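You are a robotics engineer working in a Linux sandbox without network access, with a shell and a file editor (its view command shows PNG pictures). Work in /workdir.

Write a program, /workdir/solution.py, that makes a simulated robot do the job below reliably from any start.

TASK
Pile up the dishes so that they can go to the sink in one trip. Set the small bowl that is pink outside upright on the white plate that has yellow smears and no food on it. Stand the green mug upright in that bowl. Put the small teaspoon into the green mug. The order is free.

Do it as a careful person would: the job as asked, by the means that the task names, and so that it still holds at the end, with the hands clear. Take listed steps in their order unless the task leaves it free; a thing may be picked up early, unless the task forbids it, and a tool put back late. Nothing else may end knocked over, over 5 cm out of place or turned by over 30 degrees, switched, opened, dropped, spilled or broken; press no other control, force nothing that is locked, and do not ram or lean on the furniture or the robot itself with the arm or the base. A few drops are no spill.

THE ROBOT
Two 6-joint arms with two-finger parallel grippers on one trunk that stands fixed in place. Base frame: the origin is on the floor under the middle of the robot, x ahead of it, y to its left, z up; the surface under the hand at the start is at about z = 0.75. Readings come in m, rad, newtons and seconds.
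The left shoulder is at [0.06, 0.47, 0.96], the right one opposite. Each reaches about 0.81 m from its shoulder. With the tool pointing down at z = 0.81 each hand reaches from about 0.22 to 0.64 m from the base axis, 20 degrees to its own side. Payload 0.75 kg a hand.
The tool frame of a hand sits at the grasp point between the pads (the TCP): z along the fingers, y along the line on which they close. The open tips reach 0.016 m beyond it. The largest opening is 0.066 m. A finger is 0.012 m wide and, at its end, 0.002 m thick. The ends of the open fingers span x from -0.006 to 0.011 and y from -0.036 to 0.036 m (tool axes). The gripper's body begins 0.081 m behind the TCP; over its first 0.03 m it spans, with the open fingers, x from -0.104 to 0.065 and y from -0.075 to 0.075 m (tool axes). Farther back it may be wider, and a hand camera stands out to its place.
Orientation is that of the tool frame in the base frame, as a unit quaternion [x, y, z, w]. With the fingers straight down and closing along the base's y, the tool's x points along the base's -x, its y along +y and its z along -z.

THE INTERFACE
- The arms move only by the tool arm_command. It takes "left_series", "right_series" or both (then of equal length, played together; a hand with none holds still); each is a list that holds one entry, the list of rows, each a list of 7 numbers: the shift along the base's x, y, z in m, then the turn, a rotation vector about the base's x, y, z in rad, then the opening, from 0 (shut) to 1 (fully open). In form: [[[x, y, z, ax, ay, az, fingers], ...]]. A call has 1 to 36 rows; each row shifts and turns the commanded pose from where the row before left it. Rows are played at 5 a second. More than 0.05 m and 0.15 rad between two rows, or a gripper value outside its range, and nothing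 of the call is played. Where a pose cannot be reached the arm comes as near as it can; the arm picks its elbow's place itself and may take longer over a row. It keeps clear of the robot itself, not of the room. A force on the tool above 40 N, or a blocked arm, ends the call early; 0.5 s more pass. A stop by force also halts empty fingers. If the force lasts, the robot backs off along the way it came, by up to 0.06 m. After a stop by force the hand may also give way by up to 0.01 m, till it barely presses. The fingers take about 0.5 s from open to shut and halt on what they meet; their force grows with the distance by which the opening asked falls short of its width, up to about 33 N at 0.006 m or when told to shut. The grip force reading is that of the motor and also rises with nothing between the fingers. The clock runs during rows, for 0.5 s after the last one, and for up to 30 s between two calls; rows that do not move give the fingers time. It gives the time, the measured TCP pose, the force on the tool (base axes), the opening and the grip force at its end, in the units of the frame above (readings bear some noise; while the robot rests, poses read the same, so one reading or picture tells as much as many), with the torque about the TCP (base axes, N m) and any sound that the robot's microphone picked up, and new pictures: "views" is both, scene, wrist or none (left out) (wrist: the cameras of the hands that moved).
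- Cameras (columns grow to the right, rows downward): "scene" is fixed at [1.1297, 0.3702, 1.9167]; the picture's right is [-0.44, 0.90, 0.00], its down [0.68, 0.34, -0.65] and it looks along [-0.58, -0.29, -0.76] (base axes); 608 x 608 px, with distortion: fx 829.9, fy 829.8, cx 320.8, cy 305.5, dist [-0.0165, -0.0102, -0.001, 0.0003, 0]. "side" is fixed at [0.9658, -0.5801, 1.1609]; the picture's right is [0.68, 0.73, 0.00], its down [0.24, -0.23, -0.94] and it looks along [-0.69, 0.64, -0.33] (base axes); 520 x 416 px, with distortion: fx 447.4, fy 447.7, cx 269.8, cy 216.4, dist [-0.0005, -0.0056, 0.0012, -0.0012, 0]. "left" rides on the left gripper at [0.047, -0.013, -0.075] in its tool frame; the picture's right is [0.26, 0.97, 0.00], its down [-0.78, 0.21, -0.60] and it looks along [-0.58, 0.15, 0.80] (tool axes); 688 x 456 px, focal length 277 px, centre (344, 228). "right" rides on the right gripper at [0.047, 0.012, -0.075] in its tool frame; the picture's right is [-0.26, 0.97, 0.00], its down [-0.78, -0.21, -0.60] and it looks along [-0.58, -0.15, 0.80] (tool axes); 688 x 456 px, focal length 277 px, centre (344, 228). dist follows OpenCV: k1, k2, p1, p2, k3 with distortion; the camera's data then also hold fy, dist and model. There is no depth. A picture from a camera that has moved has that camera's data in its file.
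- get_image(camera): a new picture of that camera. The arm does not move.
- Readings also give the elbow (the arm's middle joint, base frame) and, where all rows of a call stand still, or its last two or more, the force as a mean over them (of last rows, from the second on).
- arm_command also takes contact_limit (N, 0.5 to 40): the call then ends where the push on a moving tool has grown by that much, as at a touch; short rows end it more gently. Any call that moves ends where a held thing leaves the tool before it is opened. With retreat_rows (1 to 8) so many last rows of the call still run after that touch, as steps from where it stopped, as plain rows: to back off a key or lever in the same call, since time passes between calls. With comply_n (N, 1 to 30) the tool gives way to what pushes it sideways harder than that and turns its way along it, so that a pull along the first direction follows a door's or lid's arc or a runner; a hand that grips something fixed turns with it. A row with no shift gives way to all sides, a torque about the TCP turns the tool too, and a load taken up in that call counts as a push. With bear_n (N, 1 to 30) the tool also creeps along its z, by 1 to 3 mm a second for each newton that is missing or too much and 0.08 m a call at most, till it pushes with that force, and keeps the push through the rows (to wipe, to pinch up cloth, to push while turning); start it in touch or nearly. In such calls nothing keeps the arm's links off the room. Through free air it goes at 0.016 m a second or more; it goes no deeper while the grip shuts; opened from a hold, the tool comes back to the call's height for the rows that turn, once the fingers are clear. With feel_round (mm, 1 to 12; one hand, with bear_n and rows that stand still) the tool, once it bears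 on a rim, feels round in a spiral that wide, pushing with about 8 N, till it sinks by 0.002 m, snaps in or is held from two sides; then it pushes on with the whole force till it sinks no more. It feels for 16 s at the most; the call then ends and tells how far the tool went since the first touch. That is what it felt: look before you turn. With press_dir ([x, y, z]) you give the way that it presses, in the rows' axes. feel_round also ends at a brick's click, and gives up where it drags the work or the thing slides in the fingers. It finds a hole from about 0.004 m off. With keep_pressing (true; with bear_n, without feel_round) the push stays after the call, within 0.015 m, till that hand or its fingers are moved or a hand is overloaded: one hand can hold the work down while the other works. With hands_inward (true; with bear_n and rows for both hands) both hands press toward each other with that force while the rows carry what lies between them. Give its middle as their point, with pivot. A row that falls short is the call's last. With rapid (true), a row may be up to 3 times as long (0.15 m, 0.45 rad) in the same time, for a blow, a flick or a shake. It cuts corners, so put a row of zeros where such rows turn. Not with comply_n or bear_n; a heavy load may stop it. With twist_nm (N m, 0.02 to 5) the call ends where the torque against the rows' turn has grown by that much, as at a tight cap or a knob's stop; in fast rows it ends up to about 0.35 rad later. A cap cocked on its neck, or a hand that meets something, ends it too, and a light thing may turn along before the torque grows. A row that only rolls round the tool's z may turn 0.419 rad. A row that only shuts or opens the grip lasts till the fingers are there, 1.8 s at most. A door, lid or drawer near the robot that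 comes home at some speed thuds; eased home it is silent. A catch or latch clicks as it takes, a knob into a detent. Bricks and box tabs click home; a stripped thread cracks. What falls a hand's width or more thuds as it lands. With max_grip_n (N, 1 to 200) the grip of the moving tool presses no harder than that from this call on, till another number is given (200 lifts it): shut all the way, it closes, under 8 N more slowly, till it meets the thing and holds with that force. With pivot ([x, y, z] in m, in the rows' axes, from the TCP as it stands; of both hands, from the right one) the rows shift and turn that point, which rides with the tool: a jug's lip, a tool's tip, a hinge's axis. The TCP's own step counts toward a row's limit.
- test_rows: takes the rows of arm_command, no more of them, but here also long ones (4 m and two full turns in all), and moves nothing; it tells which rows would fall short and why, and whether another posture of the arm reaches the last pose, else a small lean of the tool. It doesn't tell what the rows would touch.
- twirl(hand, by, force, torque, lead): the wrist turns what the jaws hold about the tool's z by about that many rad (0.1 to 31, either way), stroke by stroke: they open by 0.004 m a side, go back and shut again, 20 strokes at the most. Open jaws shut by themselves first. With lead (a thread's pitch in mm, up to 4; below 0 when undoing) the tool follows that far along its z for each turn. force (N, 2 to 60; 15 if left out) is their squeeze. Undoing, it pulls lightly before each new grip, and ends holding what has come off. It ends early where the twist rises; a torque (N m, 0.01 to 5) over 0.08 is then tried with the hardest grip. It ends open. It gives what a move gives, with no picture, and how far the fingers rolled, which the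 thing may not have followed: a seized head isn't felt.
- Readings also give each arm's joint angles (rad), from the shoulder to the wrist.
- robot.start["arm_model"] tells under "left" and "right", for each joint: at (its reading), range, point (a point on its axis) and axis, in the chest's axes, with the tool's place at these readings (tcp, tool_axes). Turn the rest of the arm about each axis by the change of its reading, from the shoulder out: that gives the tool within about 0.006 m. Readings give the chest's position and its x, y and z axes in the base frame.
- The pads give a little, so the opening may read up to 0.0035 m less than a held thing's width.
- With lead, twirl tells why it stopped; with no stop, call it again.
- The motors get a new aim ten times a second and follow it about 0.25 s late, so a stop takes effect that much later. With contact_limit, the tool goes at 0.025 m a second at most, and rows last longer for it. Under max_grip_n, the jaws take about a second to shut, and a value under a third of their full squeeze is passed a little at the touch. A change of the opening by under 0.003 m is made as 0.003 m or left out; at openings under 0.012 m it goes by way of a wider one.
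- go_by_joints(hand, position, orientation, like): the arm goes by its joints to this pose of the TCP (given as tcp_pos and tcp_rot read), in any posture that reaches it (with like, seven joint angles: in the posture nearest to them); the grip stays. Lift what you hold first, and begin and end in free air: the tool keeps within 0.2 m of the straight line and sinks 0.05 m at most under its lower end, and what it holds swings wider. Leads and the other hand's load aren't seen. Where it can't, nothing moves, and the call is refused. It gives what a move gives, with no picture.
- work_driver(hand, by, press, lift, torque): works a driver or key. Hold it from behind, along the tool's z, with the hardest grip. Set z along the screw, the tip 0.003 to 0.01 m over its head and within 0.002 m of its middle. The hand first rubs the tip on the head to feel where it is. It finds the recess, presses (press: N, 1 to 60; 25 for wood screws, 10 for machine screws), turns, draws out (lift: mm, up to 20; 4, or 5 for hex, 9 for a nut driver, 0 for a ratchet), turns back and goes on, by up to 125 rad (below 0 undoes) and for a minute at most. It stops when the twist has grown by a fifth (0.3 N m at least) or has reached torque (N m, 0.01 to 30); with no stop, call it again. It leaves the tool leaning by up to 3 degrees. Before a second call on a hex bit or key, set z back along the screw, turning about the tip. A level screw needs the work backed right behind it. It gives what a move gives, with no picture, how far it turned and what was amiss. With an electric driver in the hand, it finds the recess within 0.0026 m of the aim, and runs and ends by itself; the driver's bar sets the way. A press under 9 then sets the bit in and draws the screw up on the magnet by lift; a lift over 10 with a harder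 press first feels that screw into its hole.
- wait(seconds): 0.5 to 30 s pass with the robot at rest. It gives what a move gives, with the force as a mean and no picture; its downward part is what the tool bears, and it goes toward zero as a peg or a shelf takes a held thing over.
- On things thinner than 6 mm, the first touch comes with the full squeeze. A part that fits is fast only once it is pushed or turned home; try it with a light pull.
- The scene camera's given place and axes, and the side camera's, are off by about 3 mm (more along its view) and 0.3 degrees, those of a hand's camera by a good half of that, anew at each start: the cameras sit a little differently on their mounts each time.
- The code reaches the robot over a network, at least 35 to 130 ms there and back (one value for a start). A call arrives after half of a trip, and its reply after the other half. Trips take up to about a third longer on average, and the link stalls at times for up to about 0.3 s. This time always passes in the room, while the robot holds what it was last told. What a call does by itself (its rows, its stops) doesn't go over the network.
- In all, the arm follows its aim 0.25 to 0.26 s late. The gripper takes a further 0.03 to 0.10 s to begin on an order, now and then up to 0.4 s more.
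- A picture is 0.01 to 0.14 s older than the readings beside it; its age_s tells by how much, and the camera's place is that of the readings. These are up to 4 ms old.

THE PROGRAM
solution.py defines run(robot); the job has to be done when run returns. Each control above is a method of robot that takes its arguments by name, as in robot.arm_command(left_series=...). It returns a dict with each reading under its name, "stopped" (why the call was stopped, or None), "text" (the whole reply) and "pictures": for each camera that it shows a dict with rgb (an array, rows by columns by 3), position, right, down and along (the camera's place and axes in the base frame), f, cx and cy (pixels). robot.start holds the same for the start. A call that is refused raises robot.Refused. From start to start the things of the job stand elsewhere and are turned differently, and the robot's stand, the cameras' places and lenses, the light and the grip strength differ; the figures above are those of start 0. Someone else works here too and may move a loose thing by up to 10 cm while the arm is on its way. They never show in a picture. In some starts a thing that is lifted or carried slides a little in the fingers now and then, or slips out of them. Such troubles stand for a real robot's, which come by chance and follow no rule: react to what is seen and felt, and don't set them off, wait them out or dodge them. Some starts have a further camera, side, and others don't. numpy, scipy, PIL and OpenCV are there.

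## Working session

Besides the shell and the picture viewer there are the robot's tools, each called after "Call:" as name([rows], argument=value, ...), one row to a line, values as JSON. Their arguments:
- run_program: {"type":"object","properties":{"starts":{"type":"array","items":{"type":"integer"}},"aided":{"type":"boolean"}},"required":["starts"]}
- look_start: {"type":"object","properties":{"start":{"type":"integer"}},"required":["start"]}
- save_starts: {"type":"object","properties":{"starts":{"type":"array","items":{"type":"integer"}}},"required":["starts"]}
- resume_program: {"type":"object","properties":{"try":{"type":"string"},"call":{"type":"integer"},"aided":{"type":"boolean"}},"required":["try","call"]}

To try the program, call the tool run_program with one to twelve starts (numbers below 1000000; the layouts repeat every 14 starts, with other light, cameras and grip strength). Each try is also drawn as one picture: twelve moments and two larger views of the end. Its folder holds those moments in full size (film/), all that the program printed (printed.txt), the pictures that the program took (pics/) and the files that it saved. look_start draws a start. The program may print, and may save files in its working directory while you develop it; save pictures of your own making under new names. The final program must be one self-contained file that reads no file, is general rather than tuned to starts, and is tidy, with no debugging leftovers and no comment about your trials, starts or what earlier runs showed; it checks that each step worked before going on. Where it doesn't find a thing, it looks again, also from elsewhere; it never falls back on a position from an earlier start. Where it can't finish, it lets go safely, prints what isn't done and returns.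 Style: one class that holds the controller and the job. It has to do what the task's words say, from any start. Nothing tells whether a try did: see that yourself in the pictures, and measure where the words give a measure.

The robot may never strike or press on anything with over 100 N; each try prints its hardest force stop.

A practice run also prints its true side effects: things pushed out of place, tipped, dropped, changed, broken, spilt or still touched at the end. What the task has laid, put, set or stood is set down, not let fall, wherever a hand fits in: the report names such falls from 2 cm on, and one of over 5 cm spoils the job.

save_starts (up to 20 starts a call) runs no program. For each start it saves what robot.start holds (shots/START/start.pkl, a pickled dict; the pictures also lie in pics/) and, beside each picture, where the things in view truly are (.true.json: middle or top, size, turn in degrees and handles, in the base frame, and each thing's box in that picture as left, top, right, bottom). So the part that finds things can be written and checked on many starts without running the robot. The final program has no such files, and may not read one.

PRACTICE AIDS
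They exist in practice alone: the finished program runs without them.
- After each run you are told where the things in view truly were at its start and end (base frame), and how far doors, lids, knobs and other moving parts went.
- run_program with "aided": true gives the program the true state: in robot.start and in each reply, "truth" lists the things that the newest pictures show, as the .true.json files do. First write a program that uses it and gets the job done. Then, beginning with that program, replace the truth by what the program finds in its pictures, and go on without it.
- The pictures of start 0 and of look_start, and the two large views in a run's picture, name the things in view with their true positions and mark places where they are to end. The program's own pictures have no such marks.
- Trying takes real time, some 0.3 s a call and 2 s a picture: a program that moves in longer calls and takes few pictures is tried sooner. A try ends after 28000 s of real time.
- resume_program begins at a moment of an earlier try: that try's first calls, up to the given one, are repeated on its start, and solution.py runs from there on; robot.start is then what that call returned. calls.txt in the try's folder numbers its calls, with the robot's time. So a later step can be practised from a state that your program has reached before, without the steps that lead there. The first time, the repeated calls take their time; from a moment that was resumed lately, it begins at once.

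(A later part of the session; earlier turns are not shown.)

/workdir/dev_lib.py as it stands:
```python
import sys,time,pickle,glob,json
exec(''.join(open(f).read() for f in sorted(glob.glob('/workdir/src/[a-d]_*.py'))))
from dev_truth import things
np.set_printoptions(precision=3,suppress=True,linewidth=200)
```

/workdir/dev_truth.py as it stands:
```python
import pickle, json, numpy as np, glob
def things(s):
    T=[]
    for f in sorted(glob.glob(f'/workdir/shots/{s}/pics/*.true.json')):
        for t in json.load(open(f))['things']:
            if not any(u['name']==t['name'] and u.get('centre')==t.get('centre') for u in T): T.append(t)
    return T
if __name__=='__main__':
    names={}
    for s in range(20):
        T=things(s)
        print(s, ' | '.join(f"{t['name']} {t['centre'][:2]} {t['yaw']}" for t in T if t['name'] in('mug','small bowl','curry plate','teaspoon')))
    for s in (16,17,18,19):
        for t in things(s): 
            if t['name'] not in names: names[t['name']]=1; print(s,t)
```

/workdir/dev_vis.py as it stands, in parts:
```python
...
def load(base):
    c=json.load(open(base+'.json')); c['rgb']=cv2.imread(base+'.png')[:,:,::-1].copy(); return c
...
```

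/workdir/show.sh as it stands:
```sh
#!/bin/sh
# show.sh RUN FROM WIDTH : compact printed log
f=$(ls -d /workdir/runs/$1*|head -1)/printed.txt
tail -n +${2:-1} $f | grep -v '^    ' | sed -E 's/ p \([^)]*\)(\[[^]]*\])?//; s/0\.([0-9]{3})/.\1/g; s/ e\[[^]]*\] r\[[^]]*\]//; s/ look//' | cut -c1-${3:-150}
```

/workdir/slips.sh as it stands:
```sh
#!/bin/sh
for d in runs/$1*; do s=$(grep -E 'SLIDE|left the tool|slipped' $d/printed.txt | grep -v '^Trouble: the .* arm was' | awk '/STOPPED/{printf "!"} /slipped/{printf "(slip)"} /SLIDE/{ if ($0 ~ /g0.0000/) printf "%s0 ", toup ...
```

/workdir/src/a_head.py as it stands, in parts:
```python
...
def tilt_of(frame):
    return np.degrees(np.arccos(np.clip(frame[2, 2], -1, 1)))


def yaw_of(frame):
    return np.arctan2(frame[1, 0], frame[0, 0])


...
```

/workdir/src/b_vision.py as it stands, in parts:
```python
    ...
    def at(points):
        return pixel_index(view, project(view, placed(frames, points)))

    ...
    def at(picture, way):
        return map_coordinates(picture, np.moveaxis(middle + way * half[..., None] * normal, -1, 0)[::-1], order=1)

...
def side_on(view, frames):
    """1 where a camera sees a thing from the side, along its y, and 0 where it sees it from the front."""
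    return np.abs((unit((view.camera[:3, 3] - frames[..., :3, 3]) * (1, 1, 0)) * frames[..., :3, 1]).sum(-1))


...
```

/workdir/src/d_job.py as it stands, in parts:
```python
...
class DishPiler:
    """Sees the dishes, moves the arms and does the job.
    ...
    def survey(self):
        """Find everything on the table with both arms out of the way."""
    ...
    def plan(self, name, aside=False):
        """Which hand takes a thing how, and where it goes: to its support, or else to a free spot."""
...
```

```bash
cd /workdir && cat > dev_plan3.py <<'EOF'
from dev_lib import *
class R: pass
for s in map(int,sys.argv[1:]):
    r=R(); r.start=pickle.load(open(f'shots/{s}/start.pkl','rb'))
    r.get_image=lambda camera: r.start
    j=DishPiler(r); j.park=lambda h:None; j.survey()
    out='%2d'%s
    for n in ('bowl','mug','spoon'):
        for k in range(3):
            try: p=j.plan(n)
            except RuntimeError as e: print('  ',e); break
            j.things[n]=p.goal
            if n=='mug': out+=' mug %s %.1f at(%.2f %.2f) yaw %.0f'%(p.hand[0],p.cost,*p.goal[:2,3],np.degrees(yaw_of(p.goal)))
            if n=='spoon':
                out+=' | %s %.1f'%(p.hand[0],p.cost)
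                if p.direct:
                    l=-p.goal[:2,0]; a=np.degrees(np.arctan2(l[1],l[0]))
                    out+=' tilt %.0f lean %.0f rel %.0f side %.2f'%(180-tilt_of(p.goal@p.hold),a,(a-np.degrees(yaw_of(j.things['mug']))+180)%360-180,side_on(j.backdrop,p.goal))
            if p.direct: break
    print(out,flush=True)
EOF
python dev_plan3.py $(seq 0 27)
```

```text
 0 mug l 1.7 at(0.31 -0.05) yaw 150 | r 8.6 | r 1.2 tilt 90 lean -45 rel 165 side 0.95
 1 mug r 3.6 at(0.36 -0.15) yaw 180 | r 1.0 tilt 54 lean -45 rel 135 side 0.99
 2 mug r 1.9 at(0.31 -0.21) yaw 105 | r 7.0 | r 1.8 tilt 72 lean -30 rel -135 side 0.57
 3 mug l 3.6 at(0.37 -0.14) yaw 60 | r 7.5 | l 2.9 tilt 72 lean -90 rel -150 side 0.82
 4 mug l 1.6 at(0.35 -0.01) yaw -120 | r 5.7 | r 1.8 tilt 63 lean 120 rel -120 side 0.73
 5 mug l 1.8 at(0.37 -0.11) yaw -30 | r 2.2 tilt 45 lean 135 rel 165 side 0.91
 6 mug l 2.7 at(0.28 -0.01) yaw 0 | r 7.0 | r 2.8 tilt 72 lean 105 rel 105 side 0.43
 7 mug l 1.7 at(0.28 -0.13) yaw 45 | r 2.2 tilt 81 lean -150 rel 165 side 0.84
 8 mug r 6.7 at(0.34 -0.20) yaw -75 | r 6.5 | l 1.2 tilt 81 lean 135 rel -150 side 0.99
 9 mug r 2.7 at(0.31 -0.20) yaw 75 | r 1.2 tilt 54 lean -60 rel -135 side 0.80
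10 mug r 1.1 at(0.33 -0.30) yaw -90 | r 1.5 tilt 81 lean 135 rel -135 side 0.61
11 mug l 4.7 at(0.32 -0.09) yaw -150 | r 0.9 tilt 54 lean -15 rel 135 side 0.99
12 mug r 1.7 at(0.28 -0.06) yaw -75 | r 2.9 tilt 36 lean 105 rel -180 side 0.69
13 mug l 1.7 at(0.35 -0.07) yaw -150 | r 4.9 | r 2.1 tilt 72 lean 90 rel -120 side 0.95
14 mug l 1.7 at(0.30 -0.05) yaw 165 | r 7.6 | r 1.2 tilt 90 lean -45 rel 150 side 0.98
15 mug r 3.3 at(0.36 -0.15) yaw -150 | r 1.0 tilt 54 lean 75 rel -135 side 0.92
16 mug r 1.8 at(0.30 -0.22) yaw 60 | r 7.4 | r 2.5 tilt 54 lean -60 rel -120 side 0.63
17 mug l 2.9 at(0.36 -0.15) yaw 105 | r 5.5 | r 1.2 tilt 90 lean -60 rel -165 side 0.70
18 mug l 1.6 at(0.35 -0.01) yaw -105 | r 7.1 | r 2.8 tilt 45 lean 90 rel -165 side 0.94
19 mug l 1.8 at(0.37 -0.10) yaw -30 | r 2.0 tilt 54 lean 105 rel 135 side 0.95
20 mug l 2.7 at(0.27 -0.01) yaw 15 | r 5.5 | l 1.4 tilt 45 lean -135 rel -150 side 0.95
21 mug l 1.7 at(0.29 -0.13) yaw 60 | r 2.1 tilt 81 lean -150 rel 150 side 0.78
22 mug r 5.8 at(0.35 -0.22) yaw -90 | r 6.1 | r 1.5 tilt 63 lean 135 rel -135 side 0.88
23 mug r 2.7 at(0.30 -0.20) yaw 75 | r 1.0 tilt 45 lean -60 rel -135 side 0.92
24 mug r 1.1 at(0.34 -0.29) yaw -90 | r 1.6 tilt 45 lean 105 rel -165 side 0.86
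25 mug l 5.0 at(0.32 -0.09) yaw -120 | r 0.9 tilt 63 lean 105 rel -135 side 1.00
26 mug r 1.7 at(0.28 -0.07) yaw -90 | r 2.6 tilt 36 lean 90 rel -180 side 0.73
27 mug l 1.6 at(0.35 -0.06) yaw -150 | r 4.9 | r 0.9 tilt 63 lean -15 rel 135 side 0.76
```

Call:
run_program(starts=[107,108,109,110,111,112,113,114,115,116,117,118], aided=true)

```text
start 107: the program ran to its end; ended at 196 s after 123 calls; force stops 0; side effects: none; picture: runs/028_start107/film.png
truly, at the start (base frame, m): small bowl middle [0.328, 0.2, 0.781], turned -44.0 degrees; curry plate middle [0.303, -0.177, 0.764], turned -85.0 degrees; mug middle [0.566, 0.007, 0.797], turned 92.0 degrees; teaspoon middle [0.56, -0.215, 0.757], turned 66.0 degrees; tumbler middle [0.53, 0.295, 0.796], turned -90.0 degrees; toothpick holder middle [0.279, -0.361, 0.764], turned -46.0 degrees; holder cap middle [0.255, -0.384, 0.764], turned -49.0 degrees; mug middle [0.665, 0.275, 0.797], turned 110.0 degrees
truly, at the end (base frame, m): small bowl middle [0.304, -0.179, 0.786], turned -30.0 degrees; curry plate middle [0.303, -0.177, 0.764], turned -85.0 degrees; mug middle [0.298, -0.172, 0.821], turned 147.0 degrees; teaspoon middle [0.326, -0.175, 0.842], turned -161.0 degrees; jug lid middle [0.482, -0.602, 0.97], turned 28.0 degrees; holder cap middle [0.255, -0.384, 0.764], turned -49.0 degrees; toothpick holder middle [0.279, -0.361, 0.764], turned -46.0 degrees; water jug middle [0.46, -0.614, 0.859], turned 28.0 degrees; yoghurt plate middle [0.296, -0.705, 0.764], turned -15.0 degrees; jug lid middle [0.551, -0.77, 0.997], turned 2.0 degrees
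k r S:bmp W:mp e[9, 11, 3] r[2.4, -0.5, -0.5] g0.0072 s* (0.335 -0.182 0.956 t71)[9 -0 1 T72]
113 171s look r S:bmp W: e[9, 11, 3] r[2.4, -0.5, -0.5] g0.0072 s* (0.336 -0.179 0.866 t72)[13 -2 3 T72]
115 land [ 3.1 -0.5]
119 187s SURVEY m (0.324 -0.179 0.772 t3)[7 2 -2 T2] b (0.311 -0.175 0.755 t0)[7 4 0 T0] p (0.309 -0.173 0.750 t0)[6 4 -0 T0]
122 191s look r S:bmp W:bmp e[12, -1, -8] r[-3.5, -0.4, 2.3] g0.0659 
UNDONE []
                                                                                                                                                                                                                                                                                                                                                                                                                                                                                                                                                                                                                                                                                                                                                                                                                                                                                                                                                                                                                                                                                                                                                                                                                                                                                                                                                                                                                                                                                                                                                                                                                                                                                                                                                                                                                                                                                                                                                                                                                                                      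                          
TILTS {'b': 0, 'p': 0, 'm': 2, 's': 63}
END calls 123 clock 196.2 cpu 17

start 108: the program ran to its end; ended at 162 s after 115 calls; force stops 0; side effects: none; picture: runs/028_start108/film.png
truly, at the start (base frame, m): small bowl middle [0.278, -0.033, 0.781], turned 31.0 degrees; curry plate middle [0.342, -0.304, 0.764], turned 53.0 degrees; mug middle [0.524, -0.231, 0.797], turned -90.0 degrees; teaspoon middle [0.616, -0.245, 0.757], turned 98.0 degrees; toothpick holder middle [0.278, -0.511, 0.764], turned -46.0 degrees; holder cap middle [0.254, -0.534, 0.764], turned -49.0 degrees; jug lid middle [0.482, -0.752, 0.97], turned 28.0 degrees; tumbler middle [0.53, 0.145, 0.796], turned -90.0 degrees; water jug middle [0.46, -0.764, 0.859], turned 28.0 degrees; chicken scrap middle [0.63, -0.582, 0.765], turned -117.0 degrees; chicken bone middle [0.645, -0.589, 0.766], turned -142.0 degrees; chicken scrap middle [0.651, -0.609, 0.767], turned -70.0 degrees; flatbread piece middle [0.665, -0.592, 0.758]; chicken scrap middle [0.672, -0.595, 0.765], turned -105.0 degrees; bread plate middle [0.675, -0.605, 0.764], turned -80.0 degrees; bread crumb middle [0.61, 0.0, 0.752], turned -90.0 degrees
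truly, at the end (base frame, m): small bowl middle [0.345, -0.298, 0.786], turned 1.0 degrees; curry plate middle [0.342, -0.304, 0.764], turned 53.0 degrees; mug middle [0.344, -0.306, 0.821], turned -93.0 degrees; teaspoon middle [0.334, -0.271, 0.843], turned -44.0 degrees; toothpick holder middle [0.278, -0.511, 0.764], turned -46.0 degrees; holder cap middle [0.254, -0.534, 0.764], turned -49.0 degrees; jug lid middle [0.482, -0.752, 0.97], turned 28.0 degrees; water jug middle [0.46, -0.764, 0.859], turned 28.0 degrees
:bmp W:m e[3, -9, 8] r[-1.4, -0.0, 0.5] g0.0072 s* (0.344 -0.285 0.962 t108)[-5 4 2 T110]
105 142s look r S:bmp W:m e[5, -8, 4] r[-0.7, 0.0, 1.0] g0.0072 s* (0.350 -0.280 0.871 t107)[-5 4 -4 T110]
107 land [ 3.6 -1.2]
111 154s SURVEY m (0.348 -0.281 0.773 t7)[-1 3 -2 T6] b (0.341 -0.294 0.755 t0)[-4 4 -0 T0] p (0.339 -0.300 0.750 t0)[-3 4 0 T0]
114 158s look r S:bmp W:bmp e[-5, -5, 8] r[-0.2, 2.5, 1.2] g0.0660 
UNDONE []
                                                                                                                                                                                                                                                                                                                                                                                                                                                                                                                                                                                                                                                                                                                                                                                                                                                                                                                                                                                                                                                                                                                                                                                                                                                                                                                                                                                                                                                                                                  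                                                                                                                                                                                                                                                                                                                                                                                                                                                                                                                                                                              
TILTS {'b': 0, 'p': 0, 'm': 6, 's': 122}
END calls 115 clock 161.8 cpu 17

start 109: the program ran to its end; ended at 192 s after 121 calls; force stops 0; side effects: none; picture: runs/028_start109/film.png
truly, at the start (base frame, m): small bowl middle [0.422, 0.145, 0.781], turned 34.0 degrees; curry plate middle [0.301, -0.099, 0.764], turned 79.0 degrees; mug middle [0.643, 0.088, 0.797], turned -134.0 degrees; teaspoon middle [0.529, -0.125, 0.757], turned 50.0 degrees; toothpick holder middle [0.279, -0.261, 0.764], turned -46.0 degrees; holder cap middle [0.254, -0.284, 0.764], turned -49.0 degrees; jug lid middle [0.482, -0.502, 0.97], turned 28.0 degrees; tumbler middle [0.53, 0.395, 0.796], turned -90.0 degrees
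truly, at the end (base frame, m): small bowl middle [0.304, -0.101, 0.786], turned -2.0 degrees; curry plate middle [0.301, -0.099, 0.764], turned 79.0 degrees; mug middle [0.296, -0.101, 0.821], turned 173.0 degrees; teaspoon middle [0.326, -0.117, 0.845], turned 134.0 degrees; jug lid middle [0.482, -0.502, 0.97], turned 28.0 degrees; water jug middle [0.46, -0.514, 0.859], turned 28.0 degrees; yoghurt plate middle [0.296, -0.605, 0.764], turned -15.0 degrees; jug lid middle [0.551, -0.67, 0.997], turned 2.0 degrees; holder cap middle [0.254, -0.284, 0.764], turned -49.0 degrees; toothpick holder middle [0.279, -0.261, 0.764], turned -46.0 degrees; water jug middle [0.529, -0.671, 0.869], turned 2.0 degrees
 r S:bmp W:bmp e[4, -13, -5] r[0.5, 3.2, -0.8] g0.0070 s* (0.325 -0.112 0.956 t72)[4 -4 2 T74]
111 167s look r S:bmp W:bp e[4, -14, -6] r[0.3, 3.3, -0.5] g0.0070 s* (0.328 -0.114 0.866 t72)[5 -4 0 T74]
113 land [2.  0.3]
117 181s SURVEY m (0.318 -0.096 0.773 t6)[2 0 -2 T2] b (0.306 -0.106 0.755 t0)[2 -5 0 T0] p (0.304 -0.105 0.750 t0)[3 -6 -0 T0]
120 186s look r S:bmp W:bmp e[5, -6, 5] r[1.7, 4.0, -0.4] g0.0661 
UNDONE []
                                                                                                                                                                                                                                                                                                                                                                                                                                                                                                                                                                                                                                                                                                                                                                                                                                                                                                                                                                                                                                                                                                                                                                                                                                                                                                      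                                                                                                                                                                                                                                                                                                                                                                                                                                                                                                                                                                                                                                                                                                                                                                          
TILTS {'b': 0, 'p': 0, 'm': 2, 's': 68}
END calls 121 clock 191.7 cpu 19

start 110: the program ran to its end; ended at 219 s after 148 calls; force stops 0; side effects: none; picture: runs/028_start110/film.png
truly, at the start (base frame, m): small bowl middle [0.432, 0.154, 0.781], turned 103.0 degrees; curry plate middle [0.291, -0.086, 0.764], turned -72.0 degrees; mug middle [0.517, -0.064, 0.797], turned -84.0 degrees; teaspoon middle [0.653, -0.121, 0.757], turned -19.0 degrees; toothpick holder middle [0.279, -0.311, 0.764], turned -46.0 degrees; holder cap middle [0.254, -0.334, 0.764], turned -49.0 degrees
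truly, at the end (base frame, m): small bowl middle [0.296, -0.083, 0.786], turned 73.0 degrees; curry plate middle [0.291, -0.086, 0.764], turned -72.0 degrees; mug middle [0.3, -0.091, 0.821], turned -69.0 degrees; teaspoon middle [0.273, -0.062, 0.844], turned -62.0 degrees; jug lid middle [0.482, -0.552, 0.97], turned 28.0 degrees; water jug middle [0.46, -0.564, 0.859], turned 28.0 degrees; holder cap middle [0.254, -0.334, 0.764], turned -49.0 degrees; toothpick holder middle [0.279, -0.311, 0.764], turned -46.0 degrees; yoghurt plate middle [0.296, -0.655, 0.764], turned -15.0 degrees; jug lid middle [0.551, -0.72, 0.997], turned 2.0 degrees; tumbler middle [0.53, 0.345, 0.796], turned -90.0 degrees
r S:bmp W: e[5, 2, -5] r[-0.5, 0.3, -0.2] g0.0014 s* (0.291 -0.065 0.957 t72)[12 2 4 T93]
137 192s look r S:bmp W:m e[5, 3, -7] r[-0.5, 0.2, -0.3] g0.0014 s* (0.288 -0.064 0.866 t72)[9 4 1 T93]
140 land [ 4.5  0.8 -3.9]
144 206s SURVEY m (0.301 -0.074 0.774 t5)[1 -3 -0 T7] b (0.299 -0.084 0.755 t0)[3 -1 0 T0] p (0.296 -0.087 0.750 t0)[5 -1 -0 T0]
147 212s look l S:bmp W:bmp e[3, -1, 7] r[-2.1, 0.9, 2.6] g0.0659 
UNDONE []
                                                                                                                                                                                                                                                                                                                                                                                                                                                                                                                                                                                                                                                                                                                                                                                                                                                                                                                                                                                                                                                                                                                                                                                                                                                                                                         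                                                                                                                                                                                                                                                                                                                                                                                                                                                                                                                                                                                                                                                                                                                                                                       
TILTS {'b': 0, 'p': 0, 'm': 7, 's': 85}
END calls 148 clock 219.0 cpu 21

start 111: the program ran to its end; ended at 208 s after 139 calls; force stops 0; side effects: none; picture: runs/028_start111/film.png
truly, at the start (base frame, m): small bowl middle [0.342, 0.226, 0.781], turned 90.0 degrees; curry plate middle [0.335, -0.065, 0.764], turned -178.0 degrees; mug middle [0.58, 0.105, 0.797], turned -122.0 degrees; teaspoon middle [0.625, -0.204, 0.757], turned -177.0 degrees; toothpick holder middle [0.279, -0.311, 0.764], turned -46.0 degrees; tumbler middle [0.53, 0.345, 0.796], turned -90.0 degrees; holder cap middle [0.255, -0.334, 0.764], turned -49.0 degrees; mug middle [0.665, 0.325, 0.797], turned 110.0 degrees
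truly, at the end (base frame, m): small bowl middle [0.339, -0.069, 0.786], turned 59.0 degrees; curry plate middle [0.335, -0.065, 0.764], turned -178.0 degrees; mug middle [0.333, -0.075, 0.822], turned -154.0 degrees; teaspoon middle [0.362, -0.061, 0.843], turned 171.0 degrees; jug lid middle [0.482, -0.552, 0.97], turned 28.0 degrees; water jug middle [0.46, -0.564, 0.859], turned 28.0 degrees; holder cap middle [0.255, -0.334, 0.764], turned -49.0 degrees; toothpick holder middle [0.279, -0.311, 0.764], turned -46.0 degrees; yoghurt plate middle [0.296, -0.655, 0.764], turned -15.0 degrees; jug lid middle [0.551, -0.72, 0.997], turned 2.0 degrees; tumbler middle [0.53, 0.345, 0.796], turned -90.0 degrees
S:bmp W: e[10, 1, 5] r[-3.1, -1.5, 0.1] g0.0015 s* (0.364 -0.063 0.958 t72)[4 -0 0 T99]
129 179s look r S:bmp W:bp e[11, 1, 3] r[-3.1, -1.6, 0.2] g0.0015 s* (0.364 -0.065 0.866 t72)[4 -3 -2 T98]
131 land [ 3.6 -1.2]
135 195s SURVEY m (0.351 -0.072 0.773 t7)[-3 -3 -3 T7] b (0.334 -0.070 0.755 t0)[-5 -1 0 T0] p (0.332 -0.067 0.750 t0)[-3 -2 -0 T0]
138 201s look r S:bmp W:bmp e[5, -3, 4] r[-4.1, -0.4, 2.6] g0.0661 
UNDONE []
                                                                                                                                                                                                                                                                                                                                                                                                                                                                                                                                                                                                                                                                                                                                                                                                                                                                                                                                                                                                                                                                                                                                                                                                                                                                                                     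                                                                                                                                                                                                                                                                                                                                                                                                                                                                                                                                                                                                                                                                                                                                                                           
TILTS {'b': 0, 'p': 0, 'm': 7, 's': 99}
END calls 139 clock 207.6 cpu 21

start 112: the program ran to its end; ended at 248 s after 157 calls; force stops 0; side effects: none; picture: runs/028_start112/film.png
truly, at the start (base frame, m): small bowl middle [0.427, 0.224, 0.781], turned -115.0 degrees; curry plate middle [0.292, -0.047, 0.764], turned 93.0 degrees; mug middle [0.492, 0.008, 0.797], turned -168.0 degrees; teaspoon middle [0.644, -0.107, 0.757], turned -123.0 degrees; toothpick holder middle [0.279, -0.261, 0.764], turned -46.0 degrees; holder cap middle [0.255, -0.284, 0.764], turned -49.0 degrees; jug lid middle [0.482, -0.502, 0.97], turned 28.0 degrees; tumbler middle [0.53, 0.395, 0.796], turned -90.0 degrees
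truly, at the end (base frame, m): small bowl middle [0.302, -0.055, 0.786], turned -142.0 degrees; curry plate middle [0.292, -0.047, 0.764], turned 93.0 degrees; mug middle [0.295, -0.053, 0.821], turned 162.0 degrees; teaspoon middle [0.316, -0.075, 0.846], turned 110.0 degrees; jug lid middle [0.482, -0.502, 0.97], turned 28.0 degrees; water jug middle [0.46, -0.514, 0.859], turned 28.0 degrees; yoghurt plate middle [0.296, -0.605, 0.764], turned -15.0 degrees; jug lid middle [0.551, -0.67, 0.997], turned 2.0 degrees; holder cap middle [0.255, -0.284, 0.764], turned -49.0 degrees; toothpick holder middle [0.279, -0.261, 0.764], turned -46.0 degrees; water jug middle [0.529, -0.671, 0.869], turned 2.0 degrees; tumbler middle [0.53, 0.395, 0.796], turned -90.0 degrees
p W: e[-14, 6, -10] r[-1.0, -2.7, -0.8] g0.0015 s* (0.300 -0.062 0.963 t108)[-8 1 2 T99]
147 223s look r S:bmp W: e[-14, 6, -10] r[-1.0, -2.7, -0.8] g0.0014 s* (0.299 -0.061 0.872 t108)[-7 2 1 T99]
149 land [ 3.2 -0.7]
153 236s SURVEY m (0.312 -0.059 0.773 t6)[-5 0 -3 T5] b (0.297 -0.056 0.755 t0)[-5 -1 0 T0] p (0.288 -0.047 0.750 t0)[-4 0 -0 T0]
156 242s look l S:bmp W:bmp e[-6, 3, 0] r[-1.9, 0.8, 0.8] g0.0660 
UNDONE []
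                                                                                                                                                                                                                                                                                                                                                                                                                                                                                                                                                                                                                                                                                                                                                                                                                                                                                                                                                                                                                                                                                                                                                                                                                                                                                                                                                                                                                                                                                                                                                                                                                                                                                                                                                                                                                                                                                                                                                                                                                                                                                
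TILTS {'b': 0, 'p': 0, 'm': 5, 's': 98}
END calls 157 clock 248.4 cpu 23

start 113: the program ran to its end; ended at 252 s after 163 calls; force stops 5, the hardest at 40 N; side effects: none; picture: runs/028_start113/film.png
truly, at the start (base frame, m): small bowl middle [0.316, 0.138, 0.781], turned -136.0 degrees; curry plate middle [0.348, -0.159, 0.764], turned -64.0 degrees; mug middle [0.606, -0.073, 0.797], turned -130.0 degrees; teaspoon middle [0.613, -0.237, 0.757], turned -27.0 degrees; toothpick holder middle [0.279, -0.361, 0.764], turned -46.0 degrees; holder cap middle [0.255, -0.384, 0.764], turned -49.0 degrees; tumbler middle [0.53, 0.295, 0.796], turned -90.0 degrees
truly, at the end (base frame, m): small bowl middle [0.348, -0.148, 0.786], turned -136.0 degrees; curry plate middle [0.348, -0.159, 0.764], turned -64.0 degrees; mug middle [0.343, -0.154, 0.821], turned -110.0 degrees; teaspoon middle [0.341, -0.119, 0.846], turned -80.0 degrees; jug lid middle [0.482, -0.602, 0.97], turned 28.0 degrees; holder cap middle [0.255, -0.384, 0.764], turned -49.0 degrees; toothpick holder middle [0.279, -0.361, 0.764], turned -46.0 degrees; water jug middle [0.46, -0.614, 0.859], turned 28.0 degrees; yoghurt plate middle [0.296, -0.705, 0.764], turned -15.0 degrees; jug lid middle [0.551, -0.77, 0.997], turned 2.0 degrees
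bmp W:m e[1, 0, -13] r[-0.2, -5.7, 1.2] g0.0073 s* (0.351 -0.121 0.957 t72)[7 -2 -2 T75]
152 225s look r S:bmp W: e[1, 0, -13] r[-0.2, -5.7, 1.2] g0.0073 s* (0.352 -0.122 0.871 t72)[10 -2 -3 T75]
155 land [ 3.9  0.4 -4.7]
159 239s SURVEY m (0.357 -0.130 0.775 t4)[7 2 0 T4] b (0.356 -0.145 0.755 t0)[8 3 0 T0] p (0.357 -0.155 0.750 t0)[9 4 -0 T0]
162 245s look r S:bmp W:bmp e[9, -1, -2] r[-2.9, -2.0, 1.6] g0.0659 
UNDONE []
                                                                                                                                                                                                                                                                                                                                                                                                                                                                                                                                                                                                                                                                                                                                                                                                                                                                                                                                                                                                                                                                                                                                                                                                                                                                                                                                                                                                                                                                                                                                                                                                                                                                                                                                                                                                                                                                                                                                                                                                                                                      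                          
TILTS {'b': 0, 'p': 0, 'm': 4, 's': 69}
END calls 163 clock 251.9 cpu 22

start 114: the program ran to its end; ended at 232 s after 154 calls; force stops 0; side effects: none; picture: runs/028_start114/film.png
truly, at the start (base frame, m): small bowl middle [0.35, 0.037, 0.781], turned 40.0 degrees; curry plate middle [0.296, -0.202, 0.764], turned 100.0 degrees; mug middle [0.467, 0.056, 0.797], turned 86.0 degrees; teaspoon middle [0.617, -0.111, 0.757], turned -156.0 degrees; tumbler middle [0.48, 0.295, 0.796], turned -90.0 degrees; bread crumb middle [0.56, 0.15, 0.752], turned -90.0 degrees; mug middle [0.615, 0.275, 0.797], turned 110.0 degrees; toothpick holder middle [0.229, -0.361, 0.764], turned -46.0 degrees; holder cap middle [0.204, -0.384, 0.764], turned -49.0 degrees
truly, at the end (base frame, m): small bowl middle [0.302, -0.198, 0.786], turned 24.0 degrees; curry plate middle [0.296, -0.202, 0.764], turned 100.0 degrees; mug middle [0.302, -0.188, 0.82], turned 73.0 degrees; teaspoon middle [0.301, -0.212, 0.839], turned 153.0 degrees; jug lid middle [0.432, -0.602, 0.97], turned 28.0 degrees; water jug middle [0.41, -0.614, 0.859], turned 28.0 degrees; holder cap middle [0.204, -0.384, 0.764], turned -49.0 degrees; toothpick holder middle [0.229, -0.361, 0.764], turned -46.0 degrees; jug lid middle [0.501, -0.77, 0.997], turned 2.0 degrees; yoghurt plate middle [0.246, -0.705, 0.764], turned -15.0 degrees; tumbler middle [0.48, 0.295, 0.796], turned -90.0 degrees
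 W:m e[-9, 5, 1] r[-1.8, -0.8, 6.3] g0.0015 s* (0.307 -0.221 0.957 t72)[-4 -5 -3 T101]
144 210s look r S:bmp W: e[-9, 5, 1] r[-1.8, -0.8, 6.3] g0.0015 s* (0.306 -0.221 0.871 t72)[-3 -6 -1 T102]
146 land [ 1.6 -2.4]
150 223s SURVEY m (0.302 -0.210 0.775 t12)[-8 -0 1 T13] b (0.296 -0.197 0.755 t0)[-6 1 0 T0] p (0.291 -0.201 0.750 t0)[-5 1 -0 T0]
153 227s look r S:bmp W:bmp e[-6, 5, -7] r[-1.4, -3.4, 7.5] g0.0660 
UNDONE []
                                                                                                                                                                                                                                                                                                                                                                                                                                                                                                                                                                                                                                                                                                                                                                                                                                                                                                                                                                                                                                                                                                                                                                                                                                                                                                                                                                                                                                                                                                                                                                                                                                                                                                                                                                                                                                                                                                                                                                                                                                                       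                         
TILTS {'b': 0, 'p': 0, 'm': 13, 's': 94}
END calls 154 clock 231.5 cpu 22

start 115: the program ran to its end; ended at 282 s after 187 calls; force stops 0; side effects: none; picture: runs/028_start115/film.png
truly, at the start (base frame, m): small bowl middle [0.277, 0.179, 0.781], turned -153.0 degrees; curry plate middle [0.366, -0.136, 0.764], turned 12.0 degrees; mug middle [0.504, 0.168, 0.797], turned 166.0 degrees; teaspoon middle [0.636, -0.207, 0.757], turned -174.0 degrees; tumbler middle [0.53, 0.345, 0.796], turned -90.0 degrees; toothpick holder middle [0.279, -0.311, 0.764], turned -46.0 degrees; bread crumb middle [0.61, 0.2, 0.752], turned -90.0 degrees; holder cap middle [0.255, -0.334, 0.764], turned -49.0 degrees; bread crumb middle [0.617, 0.211, 0.752], turned 10.0 degrees
truly, at the end (base frame, m): small bowl middle [0.368, -0.133, 0.786], turned 149.0 degrees; curry plate middle [0.366, -0.136, 0.764], turned 12.0 degrees; mug middle [0.37, -0.124, 0.821], turned 92.0 degrees; teaspoon middle [0.376, -0.156, 0.844], turned 141.0 degrees; jug lid middle [0.482, -0.552, 0.97], turned 28.0 degrees; water jug middle [0.46, -0.564, 0.859], turned 28.0 degrees; holder cap middle [0.255, -0.334, 0.764], turned -49.0 degrees; toothpick holder middle [0.279, -0.311, 0.764], turned -46.0 degrees; yoghurt plate middle [0.296, -0.655, 0.764], turned -15.0 degrees; jug lid middle [0.551, -0.72, 0.997], turned 2.0 degrees; tumbler middle [0.53, 0.345, 0.796], turned -90.0 degrees
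-9, 0] r[-1.8, 3.8, -0.5] g0.0013 s* (0.361 -0.153 0.961 t108)[-2 -11 -2 T101]
176 255s look r S:bmp W: e[-8, -9, 0] r[-1.8, 4.1, -0.5] g0.0013 s* (0.361 -0.153 0.876 t108)[-4 -11 -1 T100]
178 land [ 2.8 -1.2]
183 271s SURVEY m (0.365 -0.155 0.773 t3)[-10 -10 -1 T3] b (0.363 -0.143 0.755 t0)[-5 -10 0 T0] p (0.362 -0.146 0.750 t0)[-4 -10 0 T0]
186 276s look r S:bmp W:bmp e[-5, -8, 0] r[-0.7, -0.0, -2.6] g0.0659 
UNDONE []
                                                                                                                                                                                                                                                                                                                                                                                                                                                                                                                                                                                                                                                                                                                                                                                                                                                                                                                                                                                                                                                                                                                                                                                                                                                                                                                                                                                                                                                                                                                                                                                                                                                                                                                                                                                                                                                                                                                                                                                                                                                       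                         
TILTS {'b': 0, 'p': 0, 'm': 3, 's': 100}
END calls 187 clock 281.5 cpu 25

start 116: the program ran to its end; ended at 435 s after 248 calls; force stops 2, the hardest at 40 N; side effects: none; picture: runs/028_start116/film.png
truly, at the start (base frame, m): small bowl middle [0.412, 0.218, 0.781], turned 51.0 degrees; curry plate middle [0.35, -0.026, 0.764], turned 2.0 degrees; mug middle [0.589, 0.112, 0.797], turned -91.0 degrees; teaspoon middle [0.541, -0.087, 0.757], turned -175.0 degrees; toothpick holder middle [0.279, -0.261, 0.764], turned -46.0 degrees; holder cap middle [0.255, -0.284, 0.764], turned -49.0 degrees; tumbler middle [0.53, 0.395, 0.796], turned -90.0 degrees; mug middle [0.665, 0.375, 0.797], turned 110.0 degrees
truly, at the end (base frame, m): small bowl middle [0.354, -0.026, 0.786], turned 25.0 degrees; curry plate middle [0.35, -0.026, 0.764], turned 2.0 degrees; mug middle [0.348, -0.032, 0.821], turned -131.0 degrees; teaspoon middle [0.377, -0.026, 0.844], turned 159.0 degrees; jug lid middle [0.482, -0.502, 0.97], turned 28.0 degrees; water jug middle [0.46, -0.514, 0.859], turned 28.0 degrees; yoghurt plate middle [0.296, -0.605, 0.764], turned -15.0 degrees; jug lid middle [0.551, -0.67, 0.997], turned 2.0 degrees; holder cap middle [0.255, -0.284, 0.764], turned -49.0 degrees; toothpick holder middle [0.279, -0.261, 0.764], turned -46.0 degrees; tumbler middle [0.53, 0.395, 0.796], turned -90.0 degrees; water jug middle [0.529, -0.671, 0.869], turned 2.0 degrees
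bmp W: e[16, -7, 2] r[-0.3, 0.8, -0.9] g0.0078 s* (0.379 -0.021 0.954 t72)[5 4 -0 T75]
237 407s look r S:bmp W: e[16, -7, 2] r[-0.3, 0.8, -0.9] g0.0078 s* (0.380 -0.021 0.868 t72)[5 4 -2 T75]
240 land [ 4.4  1.  -2.2]
244 422s SURVEY m (0.362 -0.018 0.772 t2)[4 -1 -1 T3] b (0.361 -0.026 0.755 t0)[7 0 -0 T0] p (0.358 -0.026 0.750 t0)[8 0 -0 T0]
247 428s look l S:bmp W:bmp e[5, -1, -4] r[-0.6, -3.1, -1.5] g0.0657 
UNDONE []
                                                                                                                                                                                                                                                                                                                                                                                                                                                                                                                                                                                                                                                                                                                                                                                                                                                                                                                                                                                                                                                                                                                                                                                                                                                                                                                                                                                                                                                                                                                                                                                                                                                                                                                                                                                                                                                                                                                                                                                                                                                      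                          
TILTS {'b': 0, 'p': 0, 'm': 3, 's': 67}
END calls 248 clock 434.9 cpu 41

start 117: the program ran to its end; ended at 161 s after 106 calls; force stops 0; side effects: none; picture: runs/028_start117/film.png
truly, at the start (base frame, m): small bowl middle [0.389, 0.251, 0.781], turned 11.0 degrees; curry plate middle [0.382, -0.108, 0.764], turned -100.0 degrees; mug middle [0.454, 0.084, 0.797], turned -3.0 degrees; teaspoon middle [0.619, -0.108, 0.757], turned 7.0 degrees; toothpick holder middle [0.279, -0.311, 0.764], turned -46.0 degrees; holder cap middle [0.255, -0.334, 0.764], turned -49.0 degrees; tumbler middle [0.53, 0.345, 0.796], turned -90.0 degrees
truly, at the end (base frame, m): small bowl middle [0.385, -0.11, 0.786], turned -31.0 degrees; curry plate middle [0.382, -0.108, 0.764], turned -100.0 degrees; mug middle [0.393, -0.116, 0.821], turned -38.0 degrees; teaspoon middle [0.363, -0.089, 0.84], turned -39.0 degrees; jug lid middle [0.482, -0.552, 0.97], turned 28.0 degrees; water jug middle [0.46, -0.564, 0.859], turned 28.0 degrees; holder cap middle [0.255, -0.334, 0.764], turned -49.0 degrees; toothpick holder middle [0.279, -0.311, 0.764], turned -46.0 degrees; yoghurt plate middle [0.296, -0.655, 0.764], turned -15.0 degrees; jug lid middle [0.551, -0.72, 0.997], turned 2.0 degrees; tumbler middle [0.53, 0.345, 0.796], turned -90.0 degrees; water jug middle [0.529, -0.721, 0.869], turned 2.0 degrees
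mp W:bmp e[-4, 3, -10] r[-4.2, -0.6, -0.3] g0.0068 s* (0.368 -0.093 0.956 t72)[-2 4 2 T73]
96 137s look r S:bmp W:bp e[-5, 1, -10] r[-4.5, -0.4, -0.7] g0.0068 s* (0.369 -0.093 0.870 t72)[-1 2 0 T74]
98 land [ 3.4 -0.5]
102 148s SURVEY m (0.374 -0.105 0.773 t2)[-2 1 0 T5] b (0.383 -0.111 0.755 t0)[-2 -1 0 T0] p (0.380 -0.110 0.750 t0)[-2 -2 0 T0]
105 155s look r S:bmp W:bmp e[1, 3, 0] r[-4.0, -2.8, -0.3] g0.0660 
UNDONE []
                                                                                                                                                                                                                                                                                                                                                                                                                                                                                                                                                                                                                                                                                                                                                                                                                                                                                                                                                                                                                                                                                                                                                                                                                                                                                                                                                                                                                                                                                                                                                                                                                                                                                                                                                                                                                                                                                                                                                                                                                                                      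                          
TILTS {'b': 0, 'p': 0, 'm': 5, 's': 62}
END calls 106 clock 161.5 cpu 16

start 118: the program ran to its end; ended at 235 s after 152 calls; force stops 0; side effects: none; picture: runs/028_start118/film.png
truly, at the start (base frame, m): small bowl middle [0.33, 0.241, 0.781], turned 34.0 degrees; curry plate middle [0.288, -0.006, 0.764], turned -61.0 degrees; mug middle [0.659, 0.148, 0.797], turned 59.0 degrees; teaspoon middle [0.577, -0.072, 0.757], turned -107.0 degrees; toothpick holder middle [0.279, -0.211, 0.764], turned -46.0 degrees; holder cap middle [0.254, -0.234, 0.764], turned -49.0 degrees; tumbler middle [0.53, 0.445, 0.796], turned -90.0 degrees; bread crumb middle [0.61, 0.3, 0.752], turned -90.0 degrees; jug lid middle [0.482, -0.452, 0.97], turned 28.0 degrees; mug middle [0.665, 0.425, 0.797], turned 110.0 degrees; chicken scrap middle [0.63, -0.282, 0.765], turned -117.0 degrees
truly, at the end (base frame, m): small bowl middle [0.282, -0.011, 0.786], turned 22.0 degrees; curry plate middle [0.288, -0.006, 0.764], turned -61.0 degrees; mug middle [0.287, -0.004, 0.821], turned 65.0 degrees; teaspoon middle [0.266, -0.008, 0.844], turned -61.0 degrees; jug lid middle [0.482, -0.452, 0.97], turned 28.0 degrees; water jug middle [0.46, -0.464, 0.859], turned 28.0 degrees; jug lid middle [0.551, -0.62, 0.997], turned 2.0 degrees; yoghurt plate middle [0.296, -0.555, 0.764], turned -15.0 degrees; water jug middle [0.529, -0.621, 0.869], turned 2.0 degrees; holder cap middle [0.254, -0.234, 0.764], turned -49.0 degrees; tumbler middle [0.53, 0.445, 0.796], turned -90.0 degrees; toothpick holder middle [0.279, -0.211, 0.764], turned -46.0 degrees
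k r S:bmp W:mp e[8, 0, 11] r[0.3, 1.0, -1.1] g0.0070 s* (0.270 -0.015 0.954 t72)[5 -2 7 T73]
142 210s look r S:bmp W:bp e[10, -7, 8] r[1.3, 1.2, -1.6] g0.0070 s* (0.273 -0.019 0.869 t73)[6 -8 5 T73]
144 land [ 2.  -1.4]
148 222s SURVEY m (0.275 -0.024 0.773 t8)[3 -5 -2 T4] b (0.287 -0.016 0.755 t0)[5 -5 0 T0] p (0.293 -0.012 0.750 t0)[5 -6 -0 T0]
151 228s look l S:bmp W:bmp e[8, 3, -7] r[0.6, 0.1, -3.9] g0.0660 
UNDONE []
                                                                                                                                                                                                                                                                                                                                                                                                                                                                                                                                                                                                                                                                                                                                                                                                                                                                                                                                                                                                                                                                                                                                                                                                                                                                                                                                                                                                                                                                                                                                                                                                                                                                                                                                                                                                                                                                                                                                                                                                                                                      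                          
TILTS {'b': 0, 'p': 0, 'm': 4, 's': 69}
END calls 152 clock 234.6 cpu 22
```

```bash
cd /workdir && ./show.sh 028_start114 1 170 | tail -42; ./slips.sh 028; cat dev_m6.py | head -40
```

```text
PLAN mug right 1.73 direct elbow 1.10 tilt 30 30 
37 60s r S:bmp W:m g.0420 m (.462 .041 .750 t0)[-5 4 1 T0]
40 62s r S:bmp W:m g.0420 m (.462 .041 .750 t0)[-5 4 1 T0]
44 66s r S:bmp W:m g.0420 m (.463 .041 .750 t0)[-4 4 0 T0]
49 72s r S:bmp W:m g.0070 m* (.459 .045 .770 t3)[-9 16 -4 T2]
54 82s r S:bmp W:bmp g.0070 m* (.289 -.223 .842 t2)[-11 10 0 T2]
57 84s r S:bmp W:bmp g.0070 m* (.289 -.221 .845 t2)[-12 2 2 T4]
60 86s r S:bmp W:bm g.0070 m* (.292 -.216 .843 t2)[-12 -0 2 T3]
64 91s r S:bmp W:bm g.0070 m* (.288 -.213 .794 t2)[-12 -0 1 T1]
69 land [10.8  6.9  3.   0.8 -1.5]
73 108s SURVEY m (.295 -.209 .774 t5)[-12 0 -1 T8] b (.296 -.196 .755 t0)[-6 2 0 T0] s (.614 -.109 .750 t0)[-3 2 0 T0]
UNDONE ['spoon']
PLAN spoon right 6.55 relay elbow 1.02 tilt 36 36 along -5 skew 0
75 115s sight z.844 s (.609 -.107 .745 t1)[-8 4 -5 T0]
77 117s sight z.787 s (.591 -.116 .746 t8)[-27 -6 -4 T0]
80 121s sight z.788 s (.614 -.109 .740 t3)[-3 2 -10 T0]
83 124s sight z.782 s (.612 -.108 .740 t1)[-5 3 -10 T0]
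91 land [19.  17.6 12.3 12.3  5.   3.7  3.6  3.6]
92 133s sight z.765 s (.615 -.109 .743 t3)[-2 2 -7 T0]
97 138s r S:bp W: g.0046 s* (.610 -.103 .766 t1)[-3 4 -7 T15]
101 148s r S:bmp W:p g.0046 s* (.323 -.001 .779 t2)[-2 3 -4 T14]
104 150s r S:bmp W: g.0046 s* (.320 .000 .772 t0)[-1 3 -3 T13]
108 land [10.7  4.6  0.9 -1.7]
112 166s SURVEY m (.298 -.210 .774 t6)[-9 -0 -1 T8] b (.295 -.197 .755 t0)[-7 1 0 T0] s (.315 -.000 .750 t0)[-6 2 0 T18]
UNDONE ['spoon']
PLAN spoon right 1.15 direct elbow 1.26 tilt 9 63 along -33 skew 0
115 172s r S:bmp W:bmp g.0660 s (.315 -.000 .750 t0)[-6 2 0 T18]
117 178s sight z.852 s (.320 .004 .743 t2)[-1 7 -7 T18]
119 180s sight z.789 s (.319 .007 .742 t4)[-1 9 -8 T18]
128 land [19.1 16.1 12.2  8.9  4.7  2.1  2.   1.6  1.7]
129 190s sight z.767 s (.319 .007 .748 t6)[-2 9 -2 T18]
134 194s r S:bmp W: g.0015 s* (.324 .015 .775 t2)[-0 12 -7 T93]
135 SLIDE spoon [ -2. -16.   5.] g.0015 T102 z1.003
137 202s r S:bmp W:m g.0015 s* (.308 -.219 .997 t72)[-3 -5 -3 T102]
141 206s r S:bmp W:m g.0015 s* (.307 -.221 .957 t72)[-4 -5 -3 T101]
144 210s r S:bmp W: g.0015 s* (.306 -.221 .871 t72)[-3 -6 -1 T102]
146 land [ 1.6 -2.4]
150 223s SURVEY m (.302 -.210 .775 t12)[-8 -0 1 T13] b (.296 -.197 .755 t0)[-6 1 0 T0]
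153 227s r S:bmp W:bmp g.0660 
UNDONE []
TILTS {'b': 0, 'p': 0, 'm': 13, 's': 94}
END calls 154 clock 231.5 cpu 22
28:107 b m m s  | 28:108 b b s  | 28:109 b m  | 28:110 !S0 s  | 28:111 s  | 28:112 s  | 28:113 m m !M0 s  | 28:114 s  | 28:115 b s s  | 28:116 m s  | 28:117  | 28:118 m m m  | 
from dev_lib import *
for tag in sys.argv[1:]:
    d=glob.glob(f'runs/{tag}*')[0]; log,snaps=pickle.load(open(d+'/log.pkl','rb')); last=None; print(tag)
    for n,name,kw,rep in log:
        T=rep.get('truth'); T=T.get('things') if isinstance(T,dict) else T
        if name!='arm_command' or not T: continue
        m=[t for t in T if t['name']=='mug' and t['centre'][2]>0.81]; s=[t for t in T if t['name']=='teaspoon']
        if not m or not s: continue
        m,s=m[0],s[0]; h='left' if 'left_series' in kw else 'right'; rows=np.array(kw[h+'_series'][0])
        if 0.8<s['centre'][2]<0.9 and (last is None or abs(s['centre'][2]-last[1])>0.0005 or m['tilt']!=last[0]):
            print('  ',n,'mugT',m['tilt'],np.round(m['centre'],3),'spoon',np.round(s['centre'],3),'T',s['tilt'],'g%.4f'%rep[h+'_finger_gap'],'d',np.round(rows[:,:3].sum(0)*1000).astype(int))
        last=(m['tilt'],s['centre'][2])
```

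View /workdir/runs/028_start114/film.png

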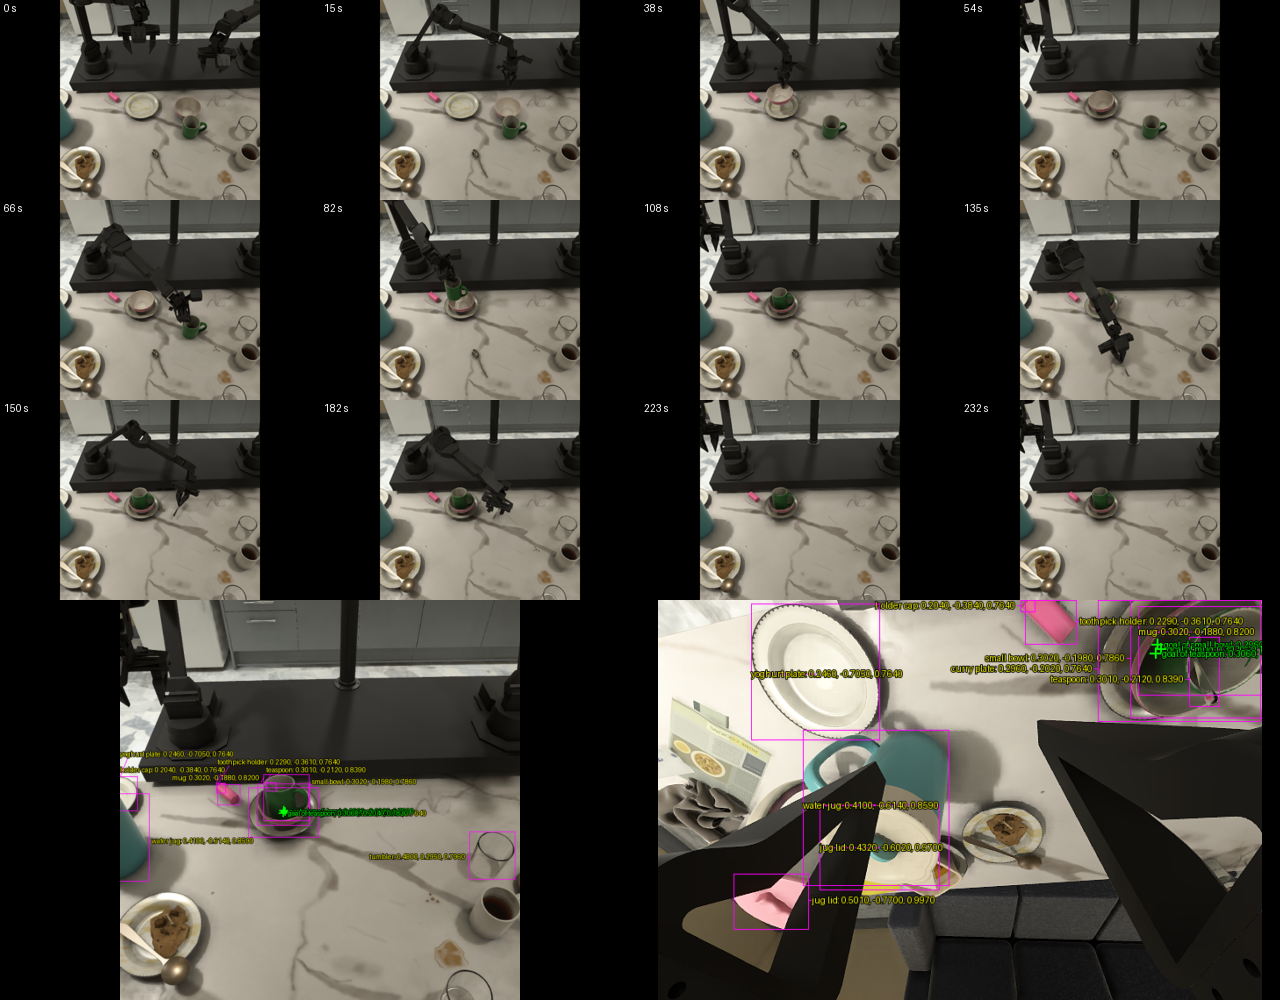

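```bash
cd /workdir && python dev_m6.py 028_start114; cat dev_lib.py | head -60; cat > dev_m9.py <<'EOF'
from dev_lib import *
# estimated vs true mug tilt in the bowl, at surveys and close looks
rows=[]
for d in sorted(glob.glob('runs/0*')):
    if int(os.path.basename(d)[:3])<int(sys.argv[1]) or not os.path.exists(d+'/log.pkl'): continue
    log,snaps=pickle.load(open(d+'/log.pkl','rb'))
    S=[s for s in snaps if s[0] in('look','survey')]
    if len(S)<2 or S[-1][0]!='look': continue
    k=max(i for i,s in enumerate(S) if s[0]=='survey')
    try:
        t=S[-1][5]['mug']['tilt']
        rows.append((t,tilt_of(S[k][4]['things']['mug']),tilt_of(S[-1][4]['things']['mug']),os.path.basename(d)))
    except KeyError: pass
for r in sorted(rows): print('%d:%.0f/%.0f'%r[:3], r[3][1:3]+r[3][9:] if abs(r[0]-r[2])>3 or r[0]>9 else '', end=' | ')
a=np.array([r[:3] for r in rows]); print(); print('survey err',(a[:,1]-a[:,0]).mean(),(a[:,1]-a[:,0]).std(),'look err',(a[:,2]-a[:,0]).mean(),(a[:,2]-a[:,0]).std())
EOF
python dev_m9.py 14
```

```text
028_start114
   98 mugT 8 [ 0.304 -0.189  0.821] spoon [ 0.327 -0.006  0.801] T 14 g0.0046 d [-295  104  -12]
   142 mugT 8 [ 0.304 -0.189  0.821] spoon [ 0.305 -0.21   0.874] T 102 g0.0015 d [ -1   2 -87]
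   145 mugT 8 [ 0.304 -0.189  0.821] spoon [ 0.306 -0.209  0.859] T 102 g0.0015 d [  0   2 -13]
   146 mugT 8 [ 0.304 -0.189  0.821] spoon [ 0.305 -0.209  0.855] T 102 g0.0015 d [ 0  0 -4]
   147 mugT 13 [ 0.302 -0.188  0.82 ] spoon [ 0.301 -0.212  0.839] T 94 g0.0301 d [0 0 0]
import sys,time,pickle,glob,json
exec(''.join(open(f).read() for f in sorted(glob.glob('/workdir/src/[a-d]_*.py'))))
from dev_truth import things
np.set_printoptions(precision=3,suppress=True,linewidth=200)Traceback (most recent call last):
  File "/workdir/dev_m9.py", line 5, in <module>
    if int(os.path.basename(d)[:3])<int(sys.argv[1]) or not os.path.exists(d+'/log.pkl'): continue
           ^^
NameError: name 'os' is not defined. Did you forget to import 'os'?
```

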